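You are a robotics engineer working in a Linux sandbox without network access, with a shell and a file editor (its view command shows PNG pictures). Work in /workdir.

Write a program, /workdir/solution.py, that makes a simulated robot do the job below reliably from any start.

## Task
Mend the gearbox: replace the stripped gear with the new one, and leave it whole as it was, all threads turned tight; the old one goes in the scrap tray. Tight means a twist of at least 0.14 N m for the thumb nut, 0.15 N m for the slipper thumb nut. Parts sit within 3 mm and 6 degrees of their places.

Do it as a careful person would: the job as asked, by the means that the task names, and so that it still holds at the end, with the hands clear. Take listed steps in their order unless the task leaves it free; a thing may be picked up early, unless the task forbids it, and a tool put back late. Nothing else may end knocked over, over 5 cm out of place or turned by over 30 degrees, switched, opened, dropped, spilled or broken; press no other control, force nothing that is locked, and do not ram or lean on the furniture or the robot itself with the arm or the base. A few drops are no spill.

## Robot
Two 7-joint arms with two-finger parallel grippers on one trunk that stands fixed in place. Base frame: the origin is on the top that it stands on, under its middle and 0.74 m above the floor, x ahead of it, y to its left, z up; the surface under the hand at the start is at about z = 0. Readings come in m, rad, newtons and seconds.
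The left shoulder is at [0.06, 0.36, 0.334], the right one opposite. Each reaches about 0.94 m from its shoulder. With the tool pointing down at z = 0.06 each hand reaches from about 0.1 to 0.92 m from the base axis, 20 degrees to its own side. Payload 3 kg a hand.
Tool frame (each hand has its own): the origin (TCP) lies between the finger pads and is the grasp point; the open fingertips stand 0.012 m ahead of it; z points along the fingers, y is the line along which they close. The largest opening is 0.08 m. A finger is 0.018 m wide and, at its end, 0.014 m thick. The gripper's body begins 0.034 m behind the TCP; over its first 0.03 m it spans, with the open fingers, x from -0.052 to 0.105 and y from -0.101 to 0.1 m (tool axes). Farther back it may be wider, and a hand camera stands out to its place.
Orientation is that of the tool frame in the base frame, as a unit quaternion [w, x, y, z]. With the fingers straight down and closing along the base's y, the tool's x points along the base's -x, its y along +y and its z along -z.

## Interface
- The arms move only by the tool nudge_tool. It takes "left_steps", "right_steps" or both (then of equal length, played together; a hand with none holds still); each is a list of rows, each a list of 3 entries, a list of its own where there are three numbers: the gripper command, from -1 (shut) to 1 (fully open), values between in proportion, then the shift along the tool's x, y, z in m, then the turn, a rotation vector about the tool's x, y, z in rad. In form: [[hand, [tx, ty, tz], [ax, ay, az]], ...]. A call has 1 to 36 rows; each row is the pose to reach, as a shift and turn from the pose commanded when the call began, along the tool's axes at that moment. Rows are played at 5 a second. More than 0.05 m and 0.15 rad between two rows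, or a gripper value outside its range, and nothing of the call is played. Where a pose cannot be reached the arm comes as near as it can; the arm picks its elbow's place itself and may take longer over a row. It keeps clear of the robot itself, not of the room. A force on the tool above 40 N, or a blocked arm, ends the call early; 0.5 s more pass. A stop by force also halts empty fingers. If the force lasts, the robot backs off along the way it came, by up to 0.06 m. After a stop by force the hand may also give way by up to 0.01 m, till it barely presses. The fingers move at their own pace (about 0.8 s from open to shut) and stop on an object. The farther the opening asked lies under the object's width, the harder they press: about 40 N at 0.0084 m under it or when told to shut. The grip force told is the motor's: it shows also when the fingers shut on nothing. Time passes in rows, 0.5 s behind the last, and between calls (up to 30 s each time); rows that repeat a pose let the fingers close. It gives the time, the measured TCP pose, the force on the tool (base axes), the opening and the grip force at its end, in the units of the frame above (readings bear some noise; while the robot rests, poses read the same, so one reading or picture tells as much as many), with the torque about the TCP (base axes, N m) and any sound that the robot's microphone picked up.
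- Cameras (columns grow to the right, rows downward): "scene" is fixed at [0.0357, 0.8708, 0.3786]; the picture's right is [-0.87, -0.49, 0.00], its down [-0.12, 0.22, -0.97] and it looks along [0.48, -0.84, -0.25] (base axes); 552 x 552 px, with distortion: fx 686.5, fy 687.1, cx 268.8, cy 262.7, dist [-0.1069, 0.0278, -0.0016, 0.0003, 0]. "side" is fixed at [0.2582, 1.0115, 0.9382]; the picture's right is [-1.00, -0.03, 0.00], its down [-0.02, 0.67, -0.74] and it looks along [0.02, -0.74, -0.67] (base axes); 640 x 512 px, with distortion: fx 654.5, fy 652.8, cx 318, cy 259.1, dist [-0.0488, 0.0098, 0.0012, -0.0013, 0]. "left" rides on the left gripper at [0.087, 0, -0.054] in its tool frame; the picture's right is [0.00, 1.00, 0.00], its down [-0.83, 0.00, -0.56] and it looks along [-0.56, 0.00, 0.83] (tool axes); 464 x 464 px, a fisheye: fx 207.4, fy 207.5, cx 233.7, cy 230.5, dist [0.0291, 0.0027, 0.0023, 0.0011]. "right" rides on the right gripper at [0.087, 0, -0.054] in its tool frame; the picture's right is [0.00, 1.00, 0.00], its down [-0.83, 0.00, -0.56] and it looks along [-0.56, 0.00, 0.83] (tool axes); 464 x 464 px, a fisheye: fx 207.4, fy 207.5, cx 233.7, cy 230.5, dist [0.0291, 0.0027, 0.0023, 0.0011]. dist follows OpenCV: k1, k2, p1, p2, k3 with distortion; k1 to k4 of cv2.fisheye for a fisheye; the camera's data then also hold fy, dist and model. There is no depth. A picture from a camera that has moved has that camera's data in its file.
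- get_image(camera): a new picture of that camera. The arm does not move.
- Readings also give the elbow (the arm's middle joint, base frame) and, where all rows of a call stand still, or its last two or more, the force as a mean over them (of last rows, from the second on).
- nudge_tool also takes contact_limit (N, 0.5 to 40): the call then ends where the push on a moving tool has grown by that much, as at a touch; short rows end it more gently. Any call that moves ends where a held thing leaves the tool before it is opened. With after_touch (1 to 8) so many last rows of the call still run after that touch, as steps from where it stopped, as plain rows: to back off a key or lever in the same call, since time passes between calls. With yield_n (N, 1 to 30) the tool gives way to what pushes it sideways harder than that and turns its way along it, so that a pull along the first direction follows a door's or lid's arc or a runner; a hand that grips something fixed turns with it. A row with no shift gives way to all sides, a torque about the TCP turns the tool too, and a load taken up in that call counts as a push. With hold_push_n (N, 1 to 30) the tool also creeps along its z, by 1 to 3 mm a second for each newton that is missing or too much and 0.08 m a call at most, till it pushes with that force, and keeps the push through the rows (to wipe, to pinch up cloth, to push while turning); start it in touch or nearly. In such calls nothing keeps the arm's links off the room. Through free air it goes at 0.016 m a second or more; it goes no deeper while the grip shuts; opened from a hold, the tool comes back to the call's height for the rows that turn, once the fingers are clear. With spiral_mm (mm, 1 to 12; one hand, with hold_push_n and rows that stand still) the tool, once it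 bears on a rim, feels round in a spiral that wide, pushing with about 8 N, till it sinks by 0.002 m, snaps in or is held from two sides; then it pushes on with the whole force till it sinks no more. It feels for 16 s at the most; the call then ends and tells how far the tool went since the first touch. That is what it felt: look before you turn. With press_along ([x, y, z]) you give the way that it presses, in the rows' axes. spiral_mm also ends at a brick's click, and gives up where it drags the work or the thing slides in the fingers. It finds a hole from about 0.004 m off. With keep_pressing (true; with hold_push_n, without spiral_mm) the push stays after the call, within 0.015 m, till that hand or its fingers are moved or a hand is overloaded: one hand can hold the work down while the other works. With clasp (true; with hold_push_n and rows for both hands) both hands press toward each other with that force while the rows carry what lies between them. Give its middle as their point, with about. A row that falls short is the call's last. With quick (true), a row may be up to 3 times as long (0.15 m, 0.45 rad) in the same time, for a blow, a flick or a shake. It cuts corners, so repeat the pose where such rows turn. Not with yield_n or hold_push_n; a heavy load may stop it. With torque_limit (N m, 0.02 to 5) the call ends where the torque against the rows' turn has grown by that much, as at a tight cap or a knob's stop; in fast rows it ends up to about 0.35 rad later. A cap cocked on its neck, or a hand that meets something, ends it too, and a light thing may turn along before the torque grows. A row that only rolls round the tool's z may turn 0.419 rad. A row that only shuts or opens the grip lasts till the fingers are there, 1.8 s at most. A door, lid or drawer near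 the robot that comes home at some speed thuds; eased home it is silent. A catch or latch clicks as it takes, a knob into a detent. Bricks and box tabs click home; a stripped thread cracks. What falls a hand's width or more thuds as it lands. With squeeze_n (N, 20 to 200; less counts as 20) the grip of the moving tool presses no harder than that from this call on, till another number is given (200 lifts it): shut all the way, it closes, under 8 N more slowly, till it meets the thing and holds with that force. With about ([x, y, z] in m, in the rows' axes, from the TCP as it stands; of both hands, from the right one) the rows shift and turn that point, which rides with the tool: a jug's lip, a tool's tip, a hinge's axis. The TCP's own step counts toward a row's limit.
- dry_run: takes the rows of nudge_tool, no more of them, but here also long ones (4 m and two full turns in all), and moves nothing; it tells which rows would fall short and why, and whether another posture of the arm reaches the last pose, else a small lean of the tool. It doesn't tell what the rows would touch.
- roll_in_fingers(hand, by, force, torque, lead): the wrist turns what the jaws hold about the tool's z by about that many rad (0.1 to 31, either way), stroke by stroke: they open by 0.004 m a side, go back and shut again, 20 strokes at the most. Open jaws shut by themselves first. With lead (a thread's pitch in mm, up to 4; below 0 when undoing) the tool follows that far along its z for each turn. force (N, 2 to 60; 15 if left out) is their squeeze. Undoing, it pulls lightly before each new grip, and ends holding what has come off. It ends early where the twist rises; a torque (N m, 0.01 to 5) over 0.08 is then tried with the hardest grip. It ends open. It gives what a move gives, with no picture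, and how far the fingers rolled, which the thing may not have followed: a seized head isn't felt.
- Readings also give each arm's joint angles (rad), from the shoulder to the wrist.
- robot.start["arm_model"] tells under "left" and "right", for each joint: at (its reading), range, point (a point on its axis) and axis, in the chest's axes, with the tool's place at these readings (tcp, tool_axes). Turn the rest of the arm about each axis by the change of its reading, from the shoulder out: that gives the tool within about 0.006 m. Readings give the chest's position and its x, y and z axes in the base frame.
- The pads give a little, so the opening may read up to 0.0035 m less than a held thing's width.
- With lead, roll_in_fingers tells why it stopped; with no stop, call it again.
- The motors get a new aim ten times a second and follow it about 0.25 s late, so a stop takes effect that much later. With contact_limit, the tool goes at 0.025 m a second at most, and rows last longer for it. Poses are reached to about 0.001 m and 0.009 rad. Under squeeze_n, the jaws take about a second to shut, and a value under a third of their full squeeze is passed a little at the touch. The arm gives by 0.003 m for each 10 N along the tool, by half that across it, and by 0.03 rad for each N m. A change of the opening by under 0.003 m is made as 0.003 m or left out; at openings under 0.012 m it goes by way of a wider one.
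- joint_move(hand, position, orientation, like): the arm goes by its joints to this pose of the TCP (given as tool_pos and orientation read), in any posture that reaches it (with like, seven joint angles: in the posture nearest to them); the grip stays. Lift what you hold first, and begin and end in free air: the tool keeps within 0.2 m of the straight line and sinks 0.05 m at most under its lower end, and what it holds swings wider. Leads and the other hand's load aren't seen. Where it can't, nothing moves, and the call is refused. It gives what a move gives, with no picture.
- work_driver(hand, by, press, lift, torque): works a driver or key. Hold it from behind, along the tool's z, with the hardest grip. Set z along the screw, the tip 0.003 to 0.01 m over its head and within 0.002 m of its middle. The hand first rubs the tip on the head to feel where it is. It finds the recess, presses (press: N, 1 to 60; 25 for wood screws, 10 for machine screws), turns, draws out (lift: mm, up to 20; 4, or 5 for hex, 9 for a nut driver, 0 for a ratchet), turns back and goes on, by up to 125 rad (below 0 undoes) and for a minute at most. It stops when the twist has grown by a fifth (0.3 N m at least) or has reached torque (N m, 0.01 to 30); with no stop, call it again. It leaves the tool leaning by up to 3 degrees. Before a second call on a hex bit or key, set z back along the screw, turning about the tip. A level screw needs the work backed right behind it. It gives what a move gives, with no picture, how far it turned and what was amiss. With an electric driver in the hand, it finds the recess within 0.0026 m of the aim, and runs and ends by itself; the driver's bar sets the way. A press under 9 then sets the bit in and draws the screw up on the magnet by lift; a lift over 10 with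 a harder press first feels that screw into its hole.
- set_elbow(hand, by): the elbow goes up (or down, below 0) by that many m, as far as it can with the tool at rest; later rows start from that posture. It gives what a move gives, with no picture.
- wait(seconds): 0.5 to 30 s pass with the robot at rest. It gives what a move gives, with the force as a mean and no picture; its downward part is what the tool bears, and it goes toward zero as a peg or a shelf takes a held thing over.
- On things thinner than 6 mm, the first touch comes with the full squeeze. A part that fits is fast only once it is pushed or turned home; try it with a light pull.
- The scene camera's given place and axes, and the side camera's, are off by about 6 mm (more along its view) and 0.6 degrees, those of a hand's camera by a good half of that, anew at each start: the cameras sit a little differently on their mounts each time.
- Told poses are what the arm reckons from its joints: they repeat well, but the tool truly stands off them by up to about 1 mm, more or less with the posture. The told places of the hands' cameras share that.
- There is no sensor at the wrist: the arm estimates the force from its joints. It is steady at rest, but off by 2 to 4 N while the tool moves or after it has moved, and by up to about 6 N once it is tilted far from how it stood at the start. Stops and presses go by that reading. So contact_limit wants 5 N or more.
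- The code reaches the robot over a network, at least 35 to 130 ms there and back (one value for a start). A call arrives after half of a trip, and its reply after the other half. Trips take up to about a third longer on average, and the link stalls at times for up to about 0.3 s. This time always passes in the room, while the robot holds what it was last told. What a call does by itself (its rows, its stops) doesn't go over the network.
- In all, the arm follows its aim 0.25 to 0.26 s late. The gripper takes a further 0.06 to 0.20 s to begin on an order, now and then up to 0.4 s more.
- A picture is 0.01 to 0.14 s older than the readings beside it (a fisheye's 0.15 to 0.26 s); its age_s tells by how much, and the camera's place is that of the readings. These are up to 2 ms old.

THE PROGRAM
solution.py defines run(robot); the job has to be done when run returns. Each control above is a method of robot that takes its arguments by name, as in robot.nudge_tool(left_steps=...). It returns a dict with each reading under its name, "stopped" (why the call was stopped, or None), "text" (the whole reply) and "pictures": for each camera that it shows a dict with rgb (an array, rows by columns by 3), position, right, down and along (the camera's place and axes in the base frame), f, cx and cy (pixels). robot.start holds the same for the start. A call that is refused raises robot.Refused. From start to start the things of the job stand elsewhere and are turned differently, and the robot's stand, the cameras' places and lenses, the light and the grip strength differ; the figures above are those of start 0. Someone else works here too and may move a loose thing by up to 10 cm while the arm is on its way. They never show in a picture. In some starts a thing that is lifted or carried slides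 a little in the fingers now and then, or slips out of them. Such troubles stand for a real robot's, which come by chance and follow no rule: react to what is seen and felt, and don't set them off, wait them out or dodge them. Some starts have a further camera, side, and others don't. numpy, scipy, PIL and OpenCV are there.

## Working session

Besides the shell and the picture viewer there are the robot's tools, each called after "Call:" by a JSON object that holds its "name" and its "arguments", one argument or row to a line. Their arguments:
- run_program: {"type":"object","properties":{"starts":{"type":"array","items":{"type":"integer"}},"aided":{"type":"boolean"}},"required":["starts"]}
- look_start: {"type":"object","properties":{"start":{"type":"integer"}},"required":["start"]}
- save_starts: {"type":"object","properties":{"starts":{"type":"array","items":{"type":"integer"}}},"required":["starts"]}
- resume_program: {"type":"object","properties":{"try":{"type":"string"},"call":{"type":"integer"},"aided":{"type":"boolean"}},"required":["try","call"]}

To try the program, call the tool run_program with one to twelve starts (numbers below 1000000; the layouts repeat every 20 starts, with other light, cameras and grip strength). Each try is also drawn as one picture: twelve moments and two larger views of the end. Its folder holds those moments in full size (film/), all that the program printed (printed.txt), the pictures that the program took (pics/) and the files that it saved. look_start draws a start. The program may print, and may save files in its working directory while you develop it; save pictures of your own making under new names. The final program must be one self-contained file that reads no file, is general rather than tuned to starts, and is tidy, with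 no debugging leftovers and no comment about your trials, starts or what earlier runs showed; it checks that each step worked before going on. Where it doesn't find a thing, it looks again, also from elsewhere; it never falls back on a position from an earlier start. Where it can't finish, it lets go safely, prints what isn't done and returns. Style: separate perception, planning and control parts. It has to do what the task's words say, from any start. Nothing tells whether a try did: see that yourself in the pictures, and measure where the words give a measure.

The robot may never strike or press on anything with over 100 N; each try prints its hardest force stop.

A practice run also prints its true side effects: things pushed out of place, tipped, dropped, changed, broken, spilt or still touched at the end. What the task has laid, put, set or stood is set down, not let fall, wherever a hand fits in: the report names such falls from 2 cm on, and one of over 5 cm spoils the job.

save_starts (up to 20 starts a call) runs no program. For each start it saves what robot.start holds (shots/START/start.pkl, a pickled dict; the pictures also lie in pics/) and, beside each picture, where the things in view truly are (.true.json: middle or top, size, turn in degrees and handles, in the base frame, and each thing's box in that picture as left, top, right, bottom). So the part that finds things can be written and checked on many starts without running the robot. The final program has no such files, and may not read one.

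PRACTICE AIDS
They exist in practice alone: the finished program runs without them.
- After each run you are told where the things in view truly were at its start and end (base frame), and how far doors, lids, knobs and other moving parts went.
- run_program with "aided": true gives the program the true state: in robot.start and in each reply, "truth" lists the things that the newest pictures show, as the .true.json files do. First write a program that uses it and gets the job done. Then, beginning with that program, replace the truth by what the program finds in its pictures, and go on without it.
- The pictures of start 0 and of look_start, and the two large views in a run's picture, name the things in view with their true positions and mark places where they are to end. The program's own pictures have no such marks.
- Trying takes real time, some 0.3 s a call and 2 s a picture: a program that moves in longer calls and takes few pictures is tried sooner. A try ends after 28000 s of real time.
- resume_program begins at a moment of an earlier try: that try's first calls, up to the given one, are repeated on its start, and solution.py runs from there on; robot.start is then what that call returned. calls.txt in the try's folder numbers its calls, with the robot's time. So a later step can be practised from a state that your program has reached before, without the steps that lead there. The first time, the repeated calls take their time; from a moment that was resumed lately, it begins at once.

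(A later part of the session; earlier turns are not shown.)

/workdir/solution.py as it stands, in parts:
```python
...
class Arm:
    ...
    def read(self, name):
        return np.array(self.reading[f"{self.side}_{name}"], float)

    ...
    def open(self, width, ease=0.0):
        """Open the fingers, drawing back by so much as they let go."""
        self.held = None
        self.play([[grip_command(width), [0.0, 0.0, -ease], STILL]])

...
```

```bash
cd /workdir && cat src/c_plan.py src/d_control.py
```

```text
# ======================================================================================
# Planning
# ======================================================================================

TRAVEL_HEIGHT = 0.135       # of the TCP; what it holds then clears the gearbox
MIRROR = {"right": 1.0, "left": -1.0}       # the figures below are the right arm's
SHOULDER = (0.06, -0.36)
CRAMPED = ((*SHOULDER, 0.34), (0.06, 0.36, 0.215), (0.0, 0.0, 0.16))    # circles round the robot's own parts
HUB = np.array([0.27, 0.12])        # over this point the hand has room to turn
WRIST_MIDDLE = np.radians(45)       # the hand's yaw from the arm's bearing when the wrist is half way round
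WRIST_SWING = np.radians(150)       # how far it turns from there with ease
STOOP = np.radians(22)              # a greater lean toward the own shoulder brings the forearm down on things
TILT_RANGE = np.radians([-20, 45])  # over which the hand stays off the table while its fingers reach it


@dataclass
class Aim:
    """A pose of the hand. The yaw is not wrapped, since the wrist cannot turn without end."""
    position: np.ndarray
    yaw: float
    tilt: float = 0.0

    @property
    def pose(self):
        return Pose(np.array(self.position, float), pointing_down(self.yaw, self.tilt))

    def at_height(self, z):
        return Aim(np.array([*self.position[:2], z]), self.yaw, self.tilt)

    def raised(self, by):
        return self.at_height(self.position[2] + by)

    def drawn_back(self, by):
        return Aim(self.pose.at(z=-by).position, self.yaw, self.tilt)


def bearing(position, side="right"):
    return np.arctan2(position[..., 1] - MIRROR[side] * SHOULDER[1], position[..., 0] - SHOULDER[0])


def wrist_turn(position, yaw, side="right"):
    return yaw - bearing(position, side) - MIRROR[side] * WRIST_MIDDLE


def stoops(position, yaw, tilt):
    return -tilt * np.cos(yaw - bearing(position)) > STOOP


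def in_wrist_range(position, yaw):
    """The same yaw, less the whole turns that the wrist cannot make."""
    return yaw - TURN * np.round(wrist_turn(position, yaw) / TURN)


def grip_aim(kind, pose, yaw=None):
    """Where the hand is when it holds a thing at this pose; a round thing can be held at any yaw."""
    yaw = in_wrist_range(pose.position, pose.yaw + np.pi / 2) if yaw is None else yaw
    return Aim(pose.at(y=kind.grip_y, z=kind.grip_height).position, yaw, kind.tilt)


def held_pose(kind, aim):
    """The pose of the thing that the hand holds at this aim."""
    return Pose(np.array(aim.position), spin(aim.yaw - np.pi / 2)).at(y=-kind.grip_y, z=-kind.grip_height)


def open_width(kind):
    return kind.width + 2 * kind.play


def hand_room(clearance, aim, opening):
    return clearance(aim.position + hand_points(opening) @ aim.pose.rotation.T).min()


def between(start, goal, count):
    """So many aims on the straight way from the start to the goal, which is the last of them."""
    return [Aim(start.position + (goal.position - start.position) * share, start.yaw + (goal.yaw - start.yaw) * share,
                start.tilt + (goal.tilt - start.tilt) * share) for share in np.arange(1, count + 1) / count]


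def routes(start, goal, clearance=None):
    """Ways from one aim in the air to another, as lists of corners: straight, or turning over the hub.

    Those that keep the hand off tall things come first.
    """
    hub = np.array([*HUB, max(start.position[2], goal.position[2])])
    ways = [[goal], [Aim(hub, start.yaw, start.tilt), Aim(hub, goal.yaw, goal.tilt), goal]]

    def room(way):
        return min(hand_room(clearance, aim, 0.08) for a, b in zip([start, *way], way) for aim in between(a, b, 12))

    return sorted(ways, key=lambda way: -min(room(way), 0.0)) if clearance else ways


def rank_aims(aims, clearance, opening, yaw_now):
    """The aims in the order of the room that they leave the hand, and then of the turn that they need."""
    return sorted(aims, key=lambda a: (abs(wrist_turn(a.position, a.yaw)) > WRIST_SWING,
                                       0.002 * abs(a.yaw - yaw_now) - min(hand_room(clearance, a, opening), 0.016)))


def grasps(terrain, kind, pose, yaw_now):
    """The ways to take hold of a thing on the table, the best first."""
    yaws = [None] if kind.period else np.radians(np.arange(-30, 256, 15))
    clearance = terrain.clearance(without=terrain.plan(pose, kind.prisms, 0.007))
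    return rank_aims([grip_aim(kind, pose, yaw) for yaw in yaws], clearance, open_width(kind), yaw_now)


def tray_aims(terrain, kind, tray, yaw_now):
    """The ways to set a thing down in the middle of the tray, with the fingers along its length."""
    yaws = [in_wrist_range(tray.position, tray.yaw + half + off) for half in (0, np.pi) for off in np.radians([0, -20, 20])]
    aims = [grip_aim(kind, tray.at(z=TRAY_FLOOR), yaw) for yaw in yaws]
    return rank_aims(aims, terrain.clearance(without=terrain.plan(tray, TRAY.prisms, 0.015)), open_width(kind), yaw_now)


def resting_places(terrain, kind, gearbox, kept, yaw_now, side="right", count=40):
    """Aims that set a thing down on free table near the gearbox, the best first; kept cells are left free."""
    spots = ground_grid((0.11, 0.52), (-0.16, 0.42), 0.01).reshape(-1, 3)
    for_thing, for_hand = terrain.clearance(kept=kept), terrain.clearance()
    elbow_room = np.min([np.hypot(spots[:, 0] - x, spots[:, 1] - MIRROR[side] * y) - radius for x, y, radius in CRAMPED], axis=0)
    free = (for_thing(spots) > kind.width / 2) & (elbow_room > 0)
    spots, crowding = spots[free], np.maximum(0.04 - elbow_room[free], 0)
    outline = np.unique(kind.rims * [1, 1, 0], axis=0)
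    sweep = np.array([(0.11 * np.cos(a), 0.11 * np.sin(a), TRAVEL_HEIGHT + 0.034) for a in np.arange(12) * TURN / 12])
    overhead = for_hand(spots[:, None] + sweep).min(axis=1)
    distance = np.linalg.norm(spots - gearbox.position, axis=1)
    choices = []
    for yaw in MIRROR[side] * np.radians(np.arange(0, 241, 15 if kind.period else 30)):
        pose = Pose.flat(0, 0, 0, yaw - np.pi / 2)
        aim = grip_aim(kind, pose, yaw)
        gap = for_thing(spots[:, None] + outline @ pose.rotation.T).min(axis=1)
        room = for_hand(spots[:, None] + aim.position + hand_points(open_width(kind)) @ aim.pose.rotation.T).min(axis=1)
        least = np.minimum(np.minimum(gap, room), overhead + 0.01)
        merit = (np.minimum(gap, 0.026) + np.minimum(room, 0.022) + 4 * np.minimum(least, 0.012)
                 - 0.06 * distance - 0.15 * crowding - 0.002 * abs(yaw - yaw_now))
        usable = (least > 0.003) & (np.abs(wrist_turn(spots, yaw, side)) < WRIST_SWING) & ~stoops(spots, yaw, kind.tilt)
        choices += [(merit[i], Aim(spots[i] + aim.position, yaw, kind.tilt)) for i in np.nonzero(usable)[0]]
    chosen = []
    for _, aim in sorted(choices, key=lambda c: -c[0]):
        if all(np.linalg.norm(aim.position - a.position) + 0.03 * abs(aim.yaw - a.yaw) > 0.025 for a in chosen):
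            chosen.append(aim)
        if len(chosen) == count:
            break
    return chosen


def levelled(kind, pose, aim):
    """A thing gripped at this aim, as a kind that is put down as near to level as the hand can turn it.

    With it comes a measure of how far it then is from coming to rest upright.
    """
    in_hand = pose.seen_from(aim.pose)
    tipping = np.arctan2(kind.width, kind.height) - np.radians(15)

    def unrest(tilt):
        angle = Pose(in_hand.position, pointing_down(0.0, tilt) @ in_hand.rotation).lean
        off_level = min(angle, np.pi - angle)
        return off_level + 1.2 * (off_level > tipping) + 0.6 * (angle > off_level and not kind.two_sided)

    tilt = min(np.linspace(*TILT_RANGE, 14), key=unrest)
    points = np.vstack([in_hand.position + kind.rims @ in_hand.rotation.T, hand_points(kind.width) + 0.002 * UP])
    return replace(kind, tilt=tilt, grip_height=-(points @ pointing_down(0.0, tilt)[2]).min()), unrest(tilt)


def rescue_grips(kind, pose, things, surroundings, tried):
    """The ways to take a thing that lies anyhow, the best first: each an aim and the kind as it is then held."""
    waist = pose.at(y=kind.grip_y, z=kind.waist).position
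    things = [*things, (things[0][0], [Prism(0, SHAFT_TOP, 0.011, "any", core=(0, SHAFT_Y, 0, SHAFT_Y))])]

    def clearance(points):
        return np.minimum(free_space(points, things), surroundings(points))

    def way(yaw, tilt, depth):
        skew = abs(pose.rotation[:, 2] @ spin(yaw)[:, 1])
        gripped = replace(kind, width=kind.width * np.sqrt(1 - skew ** 2) + kind.height * skew, play=0.006)
        aim = Aim(waist, yaw, tilt).drawn_back(depth)
        held, unrest = levelled(gripped, pose, aim)
        insecure = (depth / 0.011) ** 2 + 2 * min(skew, 1.2 - skew)
        awkward = 0.15 * abs(tilt) + 3 * max(abs(wrist_turn(waist, yaw)) - WRIST_SWING, 0) + 1.5 * stoops(waist, yaw, tilt)
        cramped = -np.interp(hand_room(clearance, aim, open_width(gripped)), (-0.05, 0.0, 0.0015, 0.01), (-25.0, 0.0, 0.4, 0.55))
        again = sum(np.linalg.norm(aim.position - a.position) < 0.01 and abs(yaw - a.yaw) < 0.4 for a in tried)
        return unrest + insecure + awkward + cramped + again, aim, held

    yaws = [in_wrist_range(waist, pose.yaw + np.pi / 2)] if kind.period else np.radians(np.arange(-40, 256, 10))
    ways = [min((way(yaw, tilt, depth) for depth in (0.002, 0.005, 0.007, 0.009, 0.0105)), key=itemgetter(0))
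            for yaw, tilt in product(yaws, np.linspace(*TILT_RANGE, 7))]
    return [(aim, held) for _, aim, held in sorted(ways, key=itemgetter(0))]


def taking_grip(kind, pose, giving):
    """The pose in which the other hand takes an upturned thing from the hand at the giving pose, and the kind as then held.

    It comes from the opposite side, with its fingers across the giver's or, on a long thing, beside them.
    """
    held = replace(kind, tilt=0.0, grip_height=max(kind.waist + 0.007, 0.014), grip_y=kind.grip_y - 0.022 * bool(kind.period))
    square = giving.turned(np.cross(giving.rotation[:, 2], pose.rotation[:, 2]), 0.0).rotation
    axes = square @ np.diag([1.0, -1.0, -1.0]) @ spin(0.0 if kind.period else np.pi / 2)
    return Pose(pose.at(y=held.grip_y, z=kind.waist + 0.007).position, axes), held


def circle_aims(terrain, spot, yaw_now):
    """For each of four sides, the views of a spot that there is room for, the closest first."""
    clearance, inward = terrain.clearance(), (HUB - spot[:2]) / max(np.linalg.norm(HUB - spot[:2]), 0.15)
    stations = [np.array([*(spot[:2] + back * inward), TRAVEL_HEIGHT + up])
                for back, up in ((0, 0), (0.05, 0), (0, 0.045), (0.1, 0), (0.1, 0.045), (0.15, 0), (0.15, 0.09))]
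    sides = [[Aim(station, yaw) for station in stations if hand_room(clearance, Aim(station, yaw), 0.08) > 0.006]
             for yaw in np.radians([0, 85, 170, 250])]
    return sides if yaw_now < 2.2 else sides[::-1]


def search_spots(here):
    """This spot, and then spots all over the table, the nearest first."""
    spots = [np.array([x, y]) for x in (0.18, 0.40) for y in (-0.08, 0.14, 0.36)]
    return [here[:2], *sorted(spots, key=lambda spot: np.linalg.norm(spot - here[:2]))]


def survey_aims():
    """High views that cover the table between them."""
    return [Aim(np.array(position), *np.radians(angles)) for position, angles in (
        ((0.40, 0.10, 0.34), (0, 25)), ((0.27, -0.06, 0.30), (90, 10)),
        ((0.42, 0.12, 0.33), (180, 10)), ((0.30, 0.20, 0.30), (255, 10)))]


def calibration_aims(gearbox):
    """Close views of the gearbox from its four sides."""
    return [Aim(gearbox.at(y=y, z=TRAVEL_HEIGHT).position, in_wrist_range(gearbox.position, gearbox.yaw + np.radians(yaw)))
            for y, yaw in ((-0.04, 255), (0.02, 180), (0.03, 90), (-0.03, 0))]


# ======================================================================================
# Control
# ======================================================================================

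SHUT = -1.0
STILL = [0.0, 0.0, 0.0]
HARDEST = 200       # N; as a limit of the squeeze it leaves the gripper its full force
SWING_HEIGHT = 0.33     # from which the hand can swing freely over everything


class Slipped(Failure):
    """The part is no longer in the fingers."""


class Blocked(Failure):
    """The hand met something or could not get there."""


def grip_command(opening):
    return float(np.clip(opening / 0.04 - 1, -1, 1))


class Arm:
    """Moves one arm. It keeps track of the commanded pose, from which the robot counts each call's rows."""

    def __init__(self, robot, side):
        self.robot, self.side = robot, side
        self.reading = robot.start
        self.command = self.pose
        self.grip = grip_command(self.opening)
        self.held = None        # the kind of thing in the fingers
        self.terrain = None     # the map of the table, once there is one

    def read(self, name):
        return np.array(self.reading[f"{self.side}_{name}"], float)

    @property
    def opening(self):
        return float(self.read("opening"))

    @property
    def pose(self):
        w, x, y, z = self.read("orientation")
        return Pose(self.read("tool_pos"), Rotation.from_quat([x, y, z, w]).as_matrix())

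    @property
    def height(self):
        return self.read("tool_pos")[2]

    @property
    def aim(self):
        """The commanded pose, with the yaw unwrapped by the last joint's angle."""
        last_joint = -MIRROR[self.side] * self.read("joint angles")[6]
        roughly = bearing(self.command.position, self.side) + last_joint
        yaw = roughly + wrap(self.command.yaw - roughly)
        lean = pointing_down(yaw).T @ self.command.rotation
        return Aim(self.command.position, yaw, np.arctan2(lean[0, 2], lean[2, 2]))

    def picture(self):
        return self.robot.get_image(camera=self.side)["pictures"][self.side]

    def play(self, rows, loaded=False, **options):
        """Play rows and say whether they ran to their end. A loaded tool stands off its commanded pose."""
        self.reading = self.robot.nudge_tool(**{f"{self.side}_steps": rows}, **options)
        self.grip, shift, turn = rows[-1]
        asked = Pose(self.command.at(*shift).position, self.command.rotation @ Rotation.from_rotvec(turn).as_matrix())
        if self.reading["stopped"] or "hold_push_n" in options:
            self.command = self.pose
        elif loaded:
            self.command = asked
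        elif np.linalg.norm(asked.position - self.pose.position) > 0.002:
            self.command = self.pose
        else:
            miss = Rotation.from_matrix(asked.rotation.T @ self.pose.rotation).as_rotvec()
            self.command = Pose((asked.position + self.pose.position) / 2,
                                asked.rotation @ Rotation.from_rotvec(miss / 2).as_matrix())
        return not self.reading["stopped"]

    def rows_through(self, aims):
        rows, last = [], np.zeros(3)
        for aim in aims:
            turn = Rotation.from_matrix(self.command.rotation.T @ aim.pose.rotation).as_rotvec()
            long_way = turn * (1 - TURN / max(np.linalg.norm(turn), 1e-9))
            last = min(turn, long_way, key=lambda t: np.linalg.norm(t - last))
            rows.append([self.grip, self.command.local(aim.pose.position).tolist(), last.tolist()])
        return rows

    def line(self, goal, step, angle, start=None):
        start = start or self.aim
        return between(start, goal, int(max(1, np.ceil(np.linalg.norm(goal.position - start.position) / step),
                                            np.ceil(np.hypot(goal.yaw - start.yaw, goal.tilt - start.tilt) / angle))))

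    def glide(self, goal, step=0.035, angle=0.135, settle=0, **options):
        """Go straight to the goal and say whether the way was free."""
        while True:
            aims = self.line(goal, step, angle) + [goal] * settle
            free = self.play(self.rows_through(aims[:20]), **options)
            if self.held:
                self.check_hold()
            if not free or len(aims) <= 20:
                return free

    def move(self, goal, **options):
        """Go to the goal, setting out anew where the arm falls short."""
        for _ in range(4):
            if not self.glide(goal, **options):
                break
            if np.linalg.norm(self.pose.position - goal.position) < 0.0025 and abs(self.aim.yaw - goal.yaw) < 0.05:
                return
            self.command = self.pose
            if np.linalg.norm(self.read("contact_force")) > 12:
                break
        raise Blocked(f"the {self.side} hand did not get to {np.round(goal.position, 3)}")

    def rise(self, height=TRAVEL_HEIGHT, **options):
        """Go straight up. Close by the robot's own parts, most of the way will do."""
        try:
            if self.height < height - 0.003:
                self.move(self.aim.at_height(height), **options)
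        except Blocked:
            if self.reading["stopped"] or self.height < height - 0.04:
                raise
        self.untwist()

    def untwist(self):
        """Turn the upper arm back, with the hand empty and high up, where it has crept round toward the joints' ends."""
        aim, joints = self.aim, self.read("joint angles").tolist()
        if abs(joints[2]) > 1.4 and not self.held:
            self.glide(aim.at_height(max(self.height, SWING_HEIGHT)))
            with suppress(self.robot.Refused):
                self.swing_to(self.pose, [bearing(aim.position, self.side), 0.0, 0.0, *joints[3:]])
            self.move(aim, settle=2)

    def route(self, goal, then=()):
        """The corners of a way to over the goal, and on through further aims, that the arm can follow, or None."""
        start, over = (aim.at_height(max(aim.position[2], TRAVEL_HEIGHT)) for aim in (self.aim, goal))
        for way in routes(start, over, self.terrain and self.terrain.clearance()):
            aims = [aim for a, b in zip([self.aim, *way, *then], [*way, *then]) for aim in self.line(b, 1.0, 1.0, a)]
            if "fall short" not in self.robot.dry_run(**{f"{self.side}_steps": self.rows_through(aims)})["text"]:
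                return way
        return None

    def can_reach(self, goal, run_up=0.0):
        """Say whether the hand can get to the goal and away again, going this far along its fingers."""
        ready = goal.drawn_back(run_up)
        return self.route(ready, then=(ready, goal, ready, ready.at_height(TRAVEL_HEIGHT))) is not None

    def first_in_reach(self, aims):
        for aim in aims:
            if self.can_reach(aim):
                return aim
        raise Blocked(f"the place is out of the {self.side} hand's reach")

    def travel(self, goal, **options):
        """Go up to the travelling height and across to over the goal."""
        self.rise()
        way = self.route(goal)
        if way is None:
            raise Blocked(f"there is no way for the {self.side} hand to {np.round(goal.position, 3)}")
        pace = {} if self.held else {"step": 0.06, "angle": 0.3, "quick": True}
        for corner in way:
            self.move(corner, **pace, **options)
        self.untwist()

    def swing_to(self, pose, joints):
        """Go through free air by the joints, and end as near to these angles as the pose allows."""
        x, y, z, w = Rotation.from_matrix(pose.rotation).as_quat()
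        self.reading = self.robot.joint_move(hand=self.side, position=pose.position.tolist(), orientation=[w, x, y, z], like=joints)
        self.command = self.pose

    def advance(self, by, **options):
        """Go along the fingers and say whether the way was free."""
        return self.play([[self.grip, [0.0, 0.0, z], STILL] for z in np.linspace(0, by, int(abs(by) / 0.01) + 2)[1:]], **options)

    def open(self, width, ease=0.0):
        """Open the fingers, drawing back by so much as they let go."""
        self.held = None
        self.play([[grip_command(width), [0.0, 0.0, -ease], STILL]])

    def let_go(self):
        """Lower what the hand holds until it rests, open the fingers a little, and draw the hand up."""
        if self.held:
            with suppress(Slipped):
                self.glide(self.aim.at_height(0.0), step=0.005, contact_limit=6)
        if self.grip == SHUT:
            self.open(self.opening + 0.012, ease=0.001)
        self.rise()

    def shut(self, squeeze):
        self.play([[SHUT, STILL, STILL]], loaded=True, squeeze_n=squeeze)

    def take(self, kind, squeeze=None):
        self.shut(squeeze or kind.squeeze)
        self.held = kind
        self.check_hold()

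    def check_hold(self):
        """In the air, a part that has only shifted in the fingers still counts as held, so that it is put down gently."""
        if not -0.0045 < self.opening - self.held.width < 0.003:
            aloft = self.height > SHAFT_TOP + 0.02 and self.opening > 0.008
            self.held = replace(self.held, width=self.opening) if aloft else None
            raise Slipped("the fingers do not hold the part")

    def feel_in(self, push, width):
        """Press straight down, feeling round in a spiral of this width in millimetres where the part catches."""
        self.play([[SHUT, STILL, STILL]] * 10, hold_push_n=push, spiral_mm=width,
                  press_along=(-UP @ self.command.rotation).tolist())
        self.check_hold()

    @staticmethod
    def roll_rows(grip, start, end, depth, pitch=0.0):
        """Rows that roll the tool from one angle to another, following a thread from this depth."""
        count = int(np.ceil(abs(end - start) / 0.41))
        return [[grip, [0.0, 0.0, float(depth + pitch * (a - start) / TURN)], [0.0, 0.0, float(a)]]
                for a in np.linspace(start, end, count + 1)[1:]]

    def roll(self, by, pitch=0.0, **options):
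        """Roll the tool; a positive angle screws down."""
        return self.play(self.roll_rows(self.grip, 0.0, by, 0.0, pitch), **options)

    def wind_back(self, swing, opening):
        """Let go and roll back for a stroke of this swing."""
        self.held, loose = None, grip_command(opening)
        self.play([[loose, STILL, STILL], *self.roll_rows(loose, 0.0, -swing, 0.0)])

    def stroke(self, swing, pitch, opening, squeeze):
        """Let go, roll back, grip again and roll by the swing, in one call."""
        loose = grip_command(opening)
        self.play([[loose, STILL, STILL], *self.roll_rows(loose, 0.0, -swing, 0.0), [SHUT, STILL, [0.0, 0.0, float(-swing)]],
                   *self.roll_rows(SHUT, -swing, 0.0, 0.0, pitch)], loaded=True, squeeze_n=squeeze)
        self.check_hold()

    def comes_away(self, pull=0.0035):
        """Pull lightly and say whether the held part follows; if it does not, ease off again."""
        before = self.height
        self.play([[SHUT, [0.0, 0.0, -pull], STILL]] * 2, loaded=True)
        if self.height - before > 0.0016:
            return True
        self.play([[SHUT, [0.0, 0.0, pull], STILL]], loaded=True)
        return False
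```

```bash
cd /workdir && cat src/e_job.py
```

```text
# ======================================================================================
# The job
# ======================================================================================

TRIES = 5
LOOK_HEIGHT = 0.10
RUN_UP = 0.07       # the way along its fingers by which the hand comes to a part that has got away
TIGHT = 0.25        # N m; the task asks for 0.14 and 0.15
FIRM = 35           # N; with this squeeze the fingers slip on a tight nut long before its thread gives
THREAD_TURNS = 6    # of each nut, from its first thread to its seat
BODY_CLEAR = SHAFT_TOP - 0.034      # from this height of the TCP on, the hand's body passes over the shaft
LEFT_PARKING = Aim(np.array([0.48, 0.50, 0.58]), 0.0)
LEFT_POSTURE = [0.87, -0.55, -0.82, 1.74, -0.40, 1.78, 0.04]        # turns its shoulder away from the right hand
MEETING = Aim(np.array([0.44, 0.0, 0.38]), -np.pi / 2, np.pi / 2)    # of the right hand when it passes a part to the left
MEETING_POSTURE = [0.4, -0.09, 0.0, 2.51, 1.9, 1.3, 0.0]
APART = {"right": Aim(np.array([0.44, -0.26, 0.36]), 0.0), "left": Aim(np.array([0.43, 0.28, 0.35]), 0.0)}
APART_POSTURE = [0.1, -0.4, 0.0, 2.45, 0.0, 1.1, 0.1]


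class Job:
    def __init__(self, robot):
        self.arm, self.left = Arm(robot, "right"), Arm(robot, "left")
        self.stack = gearbox_parts()
        self.old = Part("stripped gear", OLD_GEAR, IDLER_Y, 0.0222, 0.041)
        self.new = Part("new gear", NEW_GEAR, IDLER_Y, 0.0222, 0.041, home=False)
        self.tray = Part("scrap tray", TRAY, 0.0, 0.0, 0.0, home=False)
        self.camera = self.gearbox = self.terrain = self.cover_spot = None

    def steps(self):
        yield "find the gearbox, the new gear and the scrap tray", self.survey
        for part in self.stack:
            yield f"take off the {part.name}", partial(self.transfer, part, self.set_aside)
        yield "put the stripped gear in the scrap tray", partial(self.transfer, self.old, self.scrap)
        for part in [self.new, *reversed(self.stack)]:
            yield f"fit the {part.name}", partial(self.transfer, part, self.fit)
        yield "check the result", self.inspect

    # ---- looking

    def look(self):
        """Take a picture, bring the map up to date, and give the view with the pixels that hide the table."""
        picture = self.arm.picture()
        self.camera = self.camera or Camera(picture)
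        view = View(picture, self.camera, self.arm.pose, self.arm.opening)
        if self.terrain:
            hidden = view.blind | view.silhouette(self.gearbox, ENVELOPE, grow=2)
            if self.arm.held:
                hidden |= view.silhouette(held_pose(self.arm.held, self.arm.aim), self.arm.held.prisms, grow=14)
            self.terrain.update(view, hidden)
        return view

    def look_from(self, aim):
        self.arm.travel(aim, settle=2)
        return self.look()

    def views_round(self, spot):
        """Views of a spot from as many sides as the hand can get to."""
        for aims in circle_aims(self.terrain, spot, self.arm.aim.yaw):
            aim = next(filter(self.arm.route, aims), None)
            if aim is not None:
                yield self.look_from(aim)

    def park_left(self):
        self.left.rise(0.36)
        self.left.travel(LEFT_PARKING)
        self.left.swing_to(LEFT_PARKING.pose, LEFT_POSTURE)

    def survey(self):
        self.arm.rise(0.36)
        self.park_left()
        views = []
        for nudge in (0.0, 0.03, -0.03):
            self.arm.rise(0.3)
            views += [self.look_from(Aim(aim.position + [0, nudge, abs(nudge)], aim.yaw, aim.tilt)) for aim in survey_aims()]
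            rough = find_gearbox(views)
            if rough is not None:
                close = calibration_aims(rough)
                self.arm.travel(close[0].at_height(0.3))
                views += [self.look_from(aim) for aim in close]
                self.gearbox = calibrate(self.camera, views, rough)
            if self.gearbox is not None:
                break
        else:
            raise Failure("the gearbox was not found")
        self.terrain = self.arm.terrain = self.left.terrain = Terrain(views, self.gearbox)
        for part in (self.new, self.tray):
            if not any(self.spot(part, view) for view in views):
                self.look_for(part)
        places = resting_places(self.terrain, COVER, self.gearbox, self.kept_free(), self.gearbox.yaw + np.pi / 2)
        self.cover_spot = held_pose(COVER, self.arm.first_in_reach(places))

    def spot(self, part, view):
        """Look in this view for a part on the table, first where it was; note its place and say if it is there."""
        hidden = view.blind | view.silhouette(self.gearbox, ENVELOPE, grow=1)
        twins = [p.place for p in self.stack if p.kind is part.kind and p is not part and p.place is not None]

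        def plain(seen, likeness, apart):
            return (seen.likeness > likeness and seen.apart > apart and seen.on_table > 0.4 and seen.seen > 0.7
                    and all(np.linalg.norm(seen.pose.position - twin.position) > 0.012 for twin in twins))

        found = [] if part.place is None else [sight(view, part.kind, part.place, hidden)]
        found = [s for s in found if plain(s, 0.55, 0.65)] or [s for s in search(view, part.kind, hidden) if plain(s, 0.65, 0.87)]
        if found:
            self.moved(part, found[0].pose)
        return bool(found)

    def moved(self, part, place):
        """Note that a part now rests here, or with None that it has left the table."""
        if part.place is not None:
            self.terrain.mark(part.kind, part.place, False)
        if place is not None:
            self.terrain.mark(part.kind, place, True)
        part.place = place

    def look_for(self, part):
        """Look for a thing that stands on the table, from high up and then from close by."""
        self.arm.rise(0.3)
        views = chain(map(self.look_from, filter(self.arm.route, survey_aims())), *map(self.views_round, search_spots(HUB)))
        if not any(self.spot(part, view) for view in views):
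            raise Failure(f"the {part.name} was not found")

    def things(self, but):
        """The gearbox as it stands and what rests on the table but this part, each as a pose and prisms."""
        others = [part for part in (*self.stack, self.old, self.new) if part is not but]
        return [(self.gearbox, gearbox_prisms(others)), (self.tray.place, TRAY_SHELL),
                *((part.place, part.kind.prisms) for part in others if part.place is not None)]

    def obstacles(self, part, pose):
        """The same as the hand has to mind them: the tray counts as solid unless the part at this pose lies in it."""
        return self.things(part) + ([] if self.in_tray(pose) else [(self.tray.place, TRAY.prisms)])

    def look_round(self, part, spot):
        """The pose of a part that lies in any way near this spot, or None."""
        self.arm.grip = grip_command(0.08)
        views, seat = list(self.views_round(spot)), self.seat_of(part)
        return None if len(views) < 2 else locate(
            views, part.kind, self.things(part), self.terrain, [(c - 0.17, c + 0.17) for c in spot[:2]],
            [seat] if np.linalg.norm(seat.position[:2] - spot[:2]) < 0.03 else [])

    def find(self, part, spots):
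        """The pose of a part that has got away, seen from right round it if the hand can get there, or None."""
        for spot in spots:
            pose = self.look_round(part, spot)
            if pose is not None:
                far = np.linalg.norm(pose.position[:2] - spot[:2]) > 0.05
                return far and self.look_round(part, pose.position) or pose
        return None

    def seat_of(self, part):
        return self.gearbox.at(y=part.station, z=part.seat)

    def shows_home(self, part, view):
        """Say whether this view shows the part in its place; a nut that sits too high shows off to the side."""
        seat = self.seat_of(part)
        if part.pitch:
            seen = sight(view, part.kind, seat, view.blind)
            return seen.likeness > 0.4 and np.linalg.norm(seen.pose.position - seat.position) < 0.0022
        return Fit(view, part.kind, seat, view.blind).judge(seat).likeness > 0.3

    def in_tray(self, pose):
        return pose is not None and (np.abs(self.tray.place.local(pose.at(z=0.008).position)) < [0.03, 0.04, 0.021]).all()

    def shows_scrapped(self, view):
        """Say whether this view shows the old gear in the tray."""
        if not self.spot(self.tray, view):
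            return False
        found = [sight(view, OLD_GEAR, self.old.place, view.blind), *search(view, OLD_GEAR, view.blind, TRAY_FLOOR)]
        return any(s.likeness > 0.5 and self.in_tray(s.pose) for s in found)

    # ---- moving parts

    def kept_free(self):
        """The cells that are left free for the hand round the new gear and the tray, and for the cover."""
        wanted = [(self.new.place, NEW_GEAR, 0.018), (self.tray.place, TRAY, 0.004), (self.cover_spot, COVER, 0.0)]
        return sum(self.terrain.plan(pose, kind.prisms, margin) for pose, kind, margin in wanted if pose is not None) > 0

    def transfer(self, part, deliver):
        """Take a part from wherever it is and deliver it; after a mishap, find it again and start over."""
        for mishaps in range(TRIES + 1):
            try:
                self.take_off(part) if part.home else self.pick_up(part)
                return deliver(part)
            except (Slipped, Blocked):
                if mishaps == TRIES:
                    raise
            self.recover(part, mishaps)
            if part is self.old and self.in_tray(part.place):
                return None

    def close_on(self, kind, aim):
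        """Come down over a part, the last of the way by feel."""
        self.arm.move(aim.raised(kind.height + 0.006))
        self.arm.move(aim, step=0.005, contact_limit=10)

    def take_off(self, part):
        kind = part.kind
        aim = grip_aim(kind, self.seat_of(part), self.gearbox.yaw + part.swing[0] if part.pitch else None)
        if part.pitch:
            aim = aim.raised(max(0.0, BODY_CLEAR - aim.position[2]))
        self.arm.grip = grip_command(open_width(kind))
        self.arm.travel(aim)
        self.close_on(kind, aim)
        if part.pitch:
            self.unscrew(part)
        self.arm.take(kind)
        self.arm.move(self.arm.aim.at_height(part.entry + kind.grip_height + 0.008), step=0.004, contact_limit=15)
        part.home = False
        self.arm.rise()

    def pick_up(self, part):
        kind, aim = part.kind, None
        for _ in range(TRIES):
            expected = part.place
            aim = self.arm.first_in_reach(grasps(self.terrain, kind, expected, self.arm.aim.yaw))
            self.arm.grip = grip_command(open_width(kind))
            self.arm.travel(aim)
            self.arm.move(aim.at_height(LOOK_HEIGHT), settle=2)
            if not self.spot(part, self.look()):
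                raise Slipped(f"the {part.name} is not where it was")
            if np.linalg.norm(part.place.position - expected.position) < 0.006:
                break
        else:
            raise Failure(f"the {part.name} does not keep still")
        self.close_on(kind, grip_aim(kind, part.place, None if kind.period else aim.yaw))
        self.arm.take(kind)
        self.moved(part, None)
        self.arm.rise()

    def set_down(self, part, arm, aim):
        kind = arm.held
        arm.move(aim.raised(0.03))
        arm.glide(aim, step=0.005, contact_limit=8)
        if arm.height > aim.position[2] + 0.012:
            raise Blocked(f"something is under the {part.name}")
        arm.open(open_width(kind), ease=0.001)
        self.moved(part, held_pose(kind, aim))
        arm.rise()

    def set_aside(self, part):
        kind = self.arm.held
        if part.kind is COVER:
            self.cover_spot = None
        for _ in range(TRIES):
            aim = self.arm.first_in_reach(resting_places(self.terrain, kind, self.gearbox, self.kept_free(), self.arm.aim.yaw))
            self.look_from(aim)
            taken = self.terrain.loose & (self.terrain.plan(held_pose(kind, aim), kind.prisms, 0.004) > 0)
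            if not taken.any() and hand_room(self.terrain.clearance(), aim, open_width(kind)) > 0:
                return self.set_down(part, self.arm, aim)
        raise Failure(f"there is no room for the {part.name}")

    def scrap(self, part):
        for _ in range(TRIES):
            expected = self.tray.place
            aim = self.arm.first_in_reach(tray_aims(self.terrain, part.kind, expected, self.arm.aim.yaw))
            if not self.spot(self.tray, self.look_from(aim)):
                self.look_for(self.tray)
            elif np.linalg.norm(self.tray.place.position - expected.position) < 0.008:
                break
        else:
            raise Failure("the scrap tray does not keep still")
        self.set_down(part, self.arm, grip_aim(part.kind, self.tray.place.at(z=TRAY_FLOOR), aim.yaw))
        if not self.shows_scrapped(self.look()):
            raise Slipped(f"the {part.name} is not in the scrap tray")

    def fit(self, part):
        kind = part.kind
        home = grip_aim(kind, self.seat_of(part), self.gearbox.yaw + part.swing[1] if part.pitch else None)
        entry = home.at_height(part.entry + kind.grip_height)
        deep_enough = entry.position[2] + 0.002 if part.pitch else home.position[2] + 0.004
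        self.arm.travel(home)
        self.arm.move(entry.raised(0.008), step=0.02)
        self.arm.shut(max(FIRM, kind.squeeze))
        for width in (3, 4, 6):
            self.arm.feel_in(6 if part.pitch else 9, width)
            if self.arm.height < deep_enough:
                break
        else:
            raise Blocked(f"the {part.name} does not go home")
        if part.pitch:
            self.screw_down(part, home)
        self.arm.open(open_width(kind))
        part.home = True
        self.arm.rise(settle=2)
        if not self.shows_home(part, self.look()):
            raise Slipped(f"the {part.name} is not in its place")

    # ---- threads

    def unscrew(self, part):
        """Undo the nut between the fingers, stroke by stroke, until it follows a light pull."""
        swing = part.swing[1] - part.swing[0]
        self.arm.take(part.kind, HARDEST)
        self.arm.roll(-swing, part.pitch, loaded=True)
        for stroke in range(1, int(14 * TURN / swing)):
            if stroke * swing > (THREAD_TURNS - 0.7) * TURN and self.arm.comes_away():
                return
            self.arm.stroke(-swing, part.pitch, part.kind.width + 0.010, HARDEST)
        raise Failure(f"the {part.name} does not come off")

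    def screw_down(self, part, home):
        """Start the nut on its thread, run it down, and turn on until it stops three strokes in a row."""
        swing, loose = part.swing[1] - part.swing[0], part.kind.width + 0.010
        lowest = max(home.position[2], BODY_CLEAR) + 0.001
        self.arm.roll(swing, hold_push_n=4)
        if self.arm.comes_away(0.0045):
            raise Blocked(f"the {part.name} does not take the thread")
        turned, stops = swing, 0
        while turned + swing < (THREAD_TURNS - 0.5) * TURN:
            self.arm.stroke(swing, part.pitch * (self.arm.height > lowest), loose, FIRM)
            turned += swing
        while stops < 3:
            if turned > (THREAD_TURNS + 6) * TURN:
                raise Failure(f"the {part.name} does not come tight")
            self.arm.wind_back(home.yaw - self.arm.aim.yaw, loose)
            self.arm.move(home.at_height(lowest))
            self.arm.take(part.kind, FIRM if turned < (THREAD_TURNS + 3) * TURN else HARDEST)
            stops = 0 if self.arm.roll(swing, loaded=True, torque_limit=TIGHT) else stops + 1
            turned += swing

    # ---- mishaps

    def recover(self, part, earlier_mishaps):
        """Free the hand, find the part, and see to it that it is on its post or stands upright on the table.

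        A part that is not seen is next felt for at its place in the gearbox.
        """
        tried = []
        for _ in range(2 * TRIES):
            try:
                if self.arm.held:
                    self.set_aside(part)
                self.arm.let_go()
                spots = search_spots((part.place or self.arm.pose).position)
                self.moved(part, None)
                pose = self.find(part, spots if earlier_mishaps or tried else spots[:1])
                if pose is None and earlier_mishaps > 2:
                    raise Failure(f"the {part.name} has got away and is not to be found")
                part.home = pose is None or self.on_post(part, pose)
                if part.home:
                    return None
                if part is self.old and self.in_tray(pose):
                    return self.moved(part, pose)
                if self.stands_free(part, pose) and (tried or earlier_mishaps < 2):
                    return self.moved(part, Pose.flat(*pose.position[:2], 0.0, pose.yaw))
                self.rescue(part, pose, tried)
            except (Slipped, Blocked):
                continue
        raise Failure(f"the {part.name} could not be set upright")

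    def on_post(self, part, pose):
        off = self.seat_of(part).local(pose.position)
        return np.linalg.norm(off[:2]) < 0.004 and pose.lean < 0.17 and -0.004 < off[2] < (0.012 if part.pitch else 0.004)

    def stands_free(self, part, pose):
        """Say whether a part stands upright on the table, clear of the other things and with room for the hand."""
        kind, place = part.kind, Pose.flat(*pose.position[:2], 0.0, pose.yaw)
        clearance = partial(free_space, things=self.obstacles(part, pose))
        outline = (pose.position + kind.rims @ pose.rotation.T) * [1, 1, 0] + 0.007 * UP
        aim = grasps(self.terrain, kind, place, self.arm.aim.yaw)[0]
        return (pose.lean < 0.17 and abs(pose.position[2]) < 0.0035 and clearance(outline).min() > 0.006
                and hand_room(clearance, aim, open_width(kind)) > 0.001)

    def rescue(self, part, pose, tried):
        """Take a part that lies anyhow, in a way that lets it be put down nearer to upright."""
        upturned = pose.lean > np.pi - 0.17 and abs(pose.position[2] - part.kind.height) < 0.0035
        if upturned:
            pose = Pose(np.array([*pose.position[:2], part.kind.height]), pointing_down(pose.yaw))
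        ways = rescue_grips(part.kind, pose, self.obstacles(part, pose), self.terrain.surroundings(), tried)
        aim, kind = next((way for way in ways if self.arm.can_reach(way[0], RUN_UP)), (None, None))
        if aim is None:
            raise Failure(f"the {part.name} lies out of reach")
        tried.append(aim)
        ready = aim.drawn_back(RUN_UP)
        self.arm.grip = grip_command(open_width(kind))
        self.arm.travel(ready)
        self.arm.move(ready, step=0.005, contact_limit=8)
        self.arm.glide(aim, step=0.005, contact_limit=8)
        self.arm.shut(kind.squeeze)
        in_hand = pose.seen_from(self.arm.pose)
        self.arm.held = replace(kind, width=self.arm.opening) if self.arm.opening > 0.008 else None
        if not self.arm.glide(ready, step=0.005, contact_limit=15) or not self.arm.held:
            self.arm.held = None
            raise Slipped(f"the {part.name} did not come along")
        if upturned:
            self.turn_over(part, in_hand)

    def turn_over(self, part, in_hand):
        """Pass an upturned part to the left hand, which can put it down the right way up."""
        right, left = self.arm, self.left
        right.travel(Aim(np.array([*HUB, 0.3]), 0.0))
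        right.travel(APART["right"])
        right.swing_to(MEETING.pose, MEETING_POSTURE)
        taking, kind = taking_grip(part.kind, in_hand.carried_by(right.pose), right.pose)
        left.open(open_width(kind))
        left.swing_to(taking.at(z=-0.1), MEETING_POSTURE)
        left.advance(0.1, contact_limit=10)
        left.shut(kind.squeeze)
        if abs(left.opening - right.opening) < 0.004:
            left.held = kind
        (right if left.held else left).open(open_width(kind))
        left.advance(-0.1)
        for arm in (right, left):
            arm.swing_to(APART[arm.side].pose, APART_POSTURE)
        try:
            if left.held:
                aim = left.first_in_reach(resting_places(self.terrain, kind, self.gearbox, self.kept_free(), 0.0, "left"))
                left.travel(aim)
                self.set_down(part, left, aim)
        finally:
            left.let_go()
            left.travel(Aim(np.array([*HUB, left.height]), left.aim.yaw))
            self.park_left()

    # ---- the end

    def inspect(self):
        """Look once more at the nuts, which hold all else, and into the tray."""
        views = [self.look_from(aim) for aim in calibration_aims(self.gearbox)[2:]]
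        for part in self.stack:
            if part.pitch and not any(self.shows_home(part, view) for view in views):
                raise Failure(f"the {part.name} is not in its place")
        aims = tray_aims(self.terrain, OLD_GEAR, self.tray.place, self.arm.aim.yaw)
        if not any(self.shows_scrapped(self.look_from(aim)) for aim in aims if self.arm.route(aim)):
            raise Failure("the stripped gear is not seen in the scrap tray")

    def stand_clear(self):
        with suppress(Failure):
            self.arm.let_go()
            self.arm.rise(0.22)


def run(robot):
    job = Job(robot)
    steps = list(job.steps())
    for index, (_, step) in enumerate(steps):
        try:
            step()
        except (Failure, robot.Refused) as trouble:
            print(f"Stopped: {trouble}.")
            print("Not done: " + "; ".join(name for name, _ in steps[index:]) + ".")
            break
    else:
        print("The gearbox is mended and the stripped gear is in the scrap tray.")
    job.stand_clear()
```

```bash
cd /workdir && cat > dev/lint.py <<'EOF'
import ast,re,sys,collections
src=open('solution.py').read()
tree=ast.parse(src)
names=collections.Counter()
for n in ast.walk(tree):
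    if isinstance(n,ast.Name) and isinstance(n.ctx,ast.Load): names[n.id]+=1
    if isinstance(n,ast.Attribute) and isinstance(n.ctx,ast.Load): names[n.attr]+=1
    if isinstance(n,ast.keyword) and n.arg: names['kw:'+n.arg]+=1
for n in ast.walk(tree):
    if isinstance(n,(ast.FunctionDef,ast.ClassDef)) and not names[n.name] and not n.name.startswith('__'): print('unused def',n.name,n.lineno)
    if isinstance(n,(ast.Import,ast.ImportFrom)):
        for a in n.names:
            if not names[(a.asname or a.name).split('.')[0]]: print('unused import',a.name)
    if isinstance(n,ast.Attribute) and isinstance(n.ctx,ast.Store) and not names[n.attr]: print('unused attr',n.attr,n.lineno)
    if isinstance(n,ast.AnnAssign) and not names[n.target.id]: print('unused field',n.target.id,n.lineno)
for n in tree.body:
    if isinstance(n,ast.Assign):
        for t in ast.walk(n):
            if isinstance(t,ast.Name) and isinstance(t.ctx,ast.Store) and not names[t.id]: print('unused const',t.id)
for f in ast.walk(tree):
    if isinstance(f,ast.FunctionDef):
        loads={n.id for n in ast.walk(f) if isinstance(n,ast.Name) and isinstance(n.ctx,ast.Load)}
        for n in ast.walk(f):
            if isinstance(n,ast.Name) and isinstance(n.ctx,ast.Store) and n.id not in loads and n.id!='_': print('unused local',f.name,n.id,n.lineno)
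        for a in f.args.args:
            if a.arg not in loads and a.arg!='self': print('unused arg',f.name,a.arg)
L=src.split('\n')
print('long lines >120:',sum(len(l)>120 for l in L),'max',max(map(len,L)))
for i,l in enumerate(L):
    if len(l)>120: print(i+1,len(l))
    if l!=l.rstrip(): print('trailing',i+1)
    if l.startswith('# ====') and L[i+1].startswith('# ') and (L[i-1] or L[i-2]): print('spacing',i+1)
EOF
python3 dev/lint.py | tr '\n' ';'; echo; cat dev/ed.py; cat dev/wrap.py; cat dev/p4.py
```

```text
unused def run 1675;long lines >120: 40 max 132;51 126;127 123;153 125;210 122;447 124;448 122;454 124;519 122;520 121;567 130;569 128;573 124;574 126;616 128;620 129;664 122;671 122;730 123;769 125;885 124;894 129;953 123;954 129;965 124;969 126;1000 123;1129 121;1171 132;1176 129;1201 122;1232 125;spacing 1244;1257 122;1317 125;1345 130;1361 124;1404 122;1418 121;1487 127;1595 122;1649 122;
def sub(f,a,b,n=1):
    s=open(f).read(); assert s.count(a)>=1,(f,a); open(f,'w').write(s.replace(a,b) if n==0 else s.replace(a,b,n))
def between(f,a,b,new):
    s=open(f).read(); i=s.index(a); j=s.index(b,i) if b else len(s); open(f,'w').write(s[:i]+new+s[j:])
A,B,C,D,E=['/workdir/src/'+x for x in 'a_model.py b_percept.py c_plan.py d_control.py e_job.py'.split()]


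# ---------------- development wrapper (not part of the final program)
import pickle as _pk, time as _tm, traceback as _tb
_LOG=open('log.txt','w'); _T0=_tm.time(); _ST={'n':0,'t':0,'truth':None,'tag':''}
def _log(*a): print(*a,file=_LOG,flush=True)
def _mm(v): return '('+','.join('%.1f'%(1e3*x) for x in v)+')'
class _Proxy:
    def __init__(s,r): s._r=r; s.start=r.start; s.Refused=r.Refused
    def __getattr__(s,name):
        f=getattr(s._r,name)
        def call(**kw):
            r=f(**kw); _ST['n']+=1
            if name=='get_image':
                pic=dict(r['pictures'][kw['camera']]); a=_ST['job'].arm
                pic.update(tool_pos=a.reading['right_tool_pos'],tool_q=a.reading['right_orientation'],opening=a.opening,truth=r.get('truth'),mount=None if _ST['job'].camera is None else _ST['job'].camera.mount.copy(),held=next((k for k,v in globals().items() if isinstance(v,Kind) and v.prisms is a.held.prisms and k.isupper()),None) if a.held else None,tag=_ST['tag'])
                _pk.dump(pic,open('p%04d.pkl'%_ST['n'],'wb')); _ST['truth']=r.get('truth'); _ST.setdefault('T',[]).append(r.get('truth') or []); o=''
                if a.held and r.get('truth'):
                    for t in r['truth']:
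                        if 'centre' in t and 'tilt' in t and np.linalg.norm(np.array(t['centre'])-a.pose.position)<0.03:
                            o+=' INHAND %s tool%s tilt %s yaw %s'%(t['name'],_mm((np.array(t['centre'])-a.pose.position)@pointing_down(a.aim.yaw)),t['tilt'],t['yaw'])
                _log('  %d pic'%_ST['n'],o)
            elif name=='dry_run':
                if 'every row' not in r['text']: _log('  %d dry'%_ST['n'],r['text'][:120])
            else:
                h='left' if 'left_steps' in kw or kw.get('hand')=='left' else 'right'; _ST['t']=r['time']; w,x,y,z=r[h+'_orientation']; R=Rotation.from_quat([x,y,z,w]).as_matrix()
                extra={k:v for k,v in r.items() if not k.startswith(('left','right','chest','stop')) and k not in('text','time','truth','pictures')}
                _log('  %d t%.1f'%(_ST['n'],r['time']),h[0],len(kw.get(h+'_steps',[])),_mm(r[h+'_tool_pos']),'y%.0f'%np.degrees(np.arctan2(-R[0,1],R[1,1])),'F',r[h+'_contact_force'],'Tz',r[h+'_wrist_torque'][2],'j%.1f'%r[h+'_joint angles'][2],'op %.1f'%(1e3*r[h+'_opening']),'g',r[h+'_grasp_force'],'JM' if name=='joint_move' else ''.join(k[0] for k in kw if 'steps' not in k),('STOP '+r['stopped'][:150].replace('stopped in ','').replace('(right hand)','').split('; the comm')[0]) if r['stopped'] else '',extra or '')
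            return r
        return call
def _trace(cls,name,result=False):
    f=getattr(cls,name)
    def g(self,*a,**k):
        tag=name+' '+' '.join(x.name for x in a if isinstance(x,Part))
        if not result: _ST['tag']=tag; _log('>',tag,'t%.0f'%_ST['t'],'real%.0f'%(_tm.time()-_T0))
        try: r=f(self,*a,**k)
        except Exception as e: _log('! ',tag,type(e).__name__,e); raise
        if result: _log('=',tag,r if not isinstance(r,float) else round(r,2))
        return r
    setattr(cls,name,g)
for _n in [n for n in 'survey look_for recover take_off pick_up set_aside set_down scrap fit unscrew screw_down inspect stand_clear rescue turn_over'.split() if hasattr(Job,n)]: _trace(Job,_n)
for _n in ['spot','shows_home','shows_scrapped']: _trace(Job,_n,True)
for _n in ['comes_away']: _trace(Arm,_n,True)
_sight=sight
def sight(view,kind,guess,hidden,*a,**k):
    s=_sight(view,kind,guess,hidden,*a,**k)
    if _ST['job'].terrain:
        near=[t for t in _ST['truth'] or [] if 'tilt' in t and np.linalg.norm(np.array(t['centre'])-s.pose.at(z=kind.height/2).position)<0.008]
        near.sort(key=lambda t:np.linalg.norm(np.array(t['centre'])-s.pose.at(z=kind.height/2).position))
        _log('    sight',_mm(s.pose.position),'y%.1f L%.2f A%.2f T%.2f S%.2f'%(np.degrees(s.pose.yaw),s.likeness,s.apart,s.on_table,s.seen),*['ERR %s %s tilt %s yaw %s'%(t['name'],_mm(s.pose.at(z=kind.height/2).position-t['centre']),t['tilt'],t['yaw']) for t in near[:1]])
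    return s
_lr=Job.look_round
def _lr2(self,part,spot):
    _ST['T']=[]; n0=_ST['n']; t0=_tm.process_time(); p=_lr(self,part,spot)
    nm={'spur gear':'slipper spur gear'}.get(part.name,'thumb nut' if part.kind is THUMB_NUT else part.name)
    T={(tuple(np.round(t['centre'],3).tolist()),t['tilt']) for TT in _ST['T'] for t in TT if t['name']==nm and 'tilt' in t}
    _log('LOC',part.name,'at',_mm(spot[:2]),'calls',n0,_ST['n'],'->',p and (_mm(p.at(z=part.kind.height/2).position),round(np.degrees(p.lean))),'truth',T,'cpu%.0f'%(_tm.process_time()-t0)); return p
Job.look_round=_lr2
_sh=Job.shows_home
def _sh2(self,part,view):
    s=Fit(view,part.kind,self.seat_of(part),view.blind).judge(self.seat_of(part)); _log('    home L%.2f A%.2f S%.2f'%(s.likeness,s.apart,s.seen)); return _sh(self,part,view)
Job.shows_home=_sh2
_init=Job.__init__
def _i(self,robot): _init(self,robot); _ST['job']=self
Job.__init__=_i
_run=run
def run(robot):
    try: _run(_Proxy(robot))
    except Exception: _log(_tb.format_exc()); raise
    finally:
        j=_ST['job']
        if j.gearbox is not None: _log('gearbox',_mm(j.gearbox.position),np.degrees(j.gearbox.yaw),'mount',_mm(j.camera.mount))
        if j.terrain: _pk.dump((j.terrain.fixed,j.terrain.loose),open('terrain.pk','wb'))
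        _log('END t%.0f real%.0f'%(_ST['t'],_tm.time()-_T0))

# fault injection: flips by hand-over and deliberate drops
_rng=None; _PLAN={}
_glide=Arm.glide
def _g(self,goal,**k):
    J=_ST['job']; p=_PLAN.get('now')
    if p and self.held and self.side=='right' and self.height>0.125 and goal.position[2]>0.125:
        post=J.seat_of(p[0]).position[:2]; a,b=self.aim.position[:2],goal.position[:2]
        if np.linalg.norm(a-b)>0.03:
            S=[s for s in between(self.aim,goal,60) if abs(np.linalg.norm(s.position[:2]-post)-p[1])<0.006]
            if S:
                _PLAN['now']=None; held=self.held; _glide(self,S[0]); self.open(0.08); self.shut(); self.held=held; _log('INJECT drop',p[0].name,_mm(S[0].position)); self.check_hold()
    return _glide(self,goal,**k)
Arm.glide=_g
def _flip(J,part):
    k=part.kind; J.take_off(part) if part.home else J.pick_up(part)
    P=held_pose(k,J.arm.aim); P=P.turned(np.pi*P.rotation[:,1],k.waist); _log('INJECT flip',part.name)
    J.turn_over(part,P.seen_from(J.arm.pose)); J.recover(part,0)
_tr=Job.transfer
def _t(J,part,deliver):
    key=(part.name,'off' if part.home else 'on')
    if key in _PLAN['flips']: _flip(J,part)
    _PLAN['now']=(part,_rng.uniform(0.008,0.06)) if key in _PLAN['drops'] else None
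    try: return _tr(J,part,deliver)
    finally: _PLAN['now']=None
Job.transfer=_t
_sv=Job.survey
def _s(J):
    _sv(J)
    if _PLAN['first']: _flip(J,J.new)
Job.survey=_s
_run2=run
def run(robot):
    global _rng
    _rng=np.random.default_rng(int(abs(robot.start['left_tool_pos'][0])*1e4)+SEED)
    names=[p.name for p in gearbox_parts()]; keys=[(n,'off') for n in names+['stripped gear']]+[(n,'on') for n in names+['new gear']]
    _PLAN['drops']=[keys[i] for i in _rng.permutation(len(keys))[:NDROP]]
    _PLAN['flips']=[(['pressure plate','inner slipper plate','gear cover'][_rng.integers(3)],'off')] if FLIPS else []; _PLAN['first']=FLIPS>1
    _log('PLAN',_PLAN); _run2(robot)
SEED,NDROP,FLIPS=0,4,1
```

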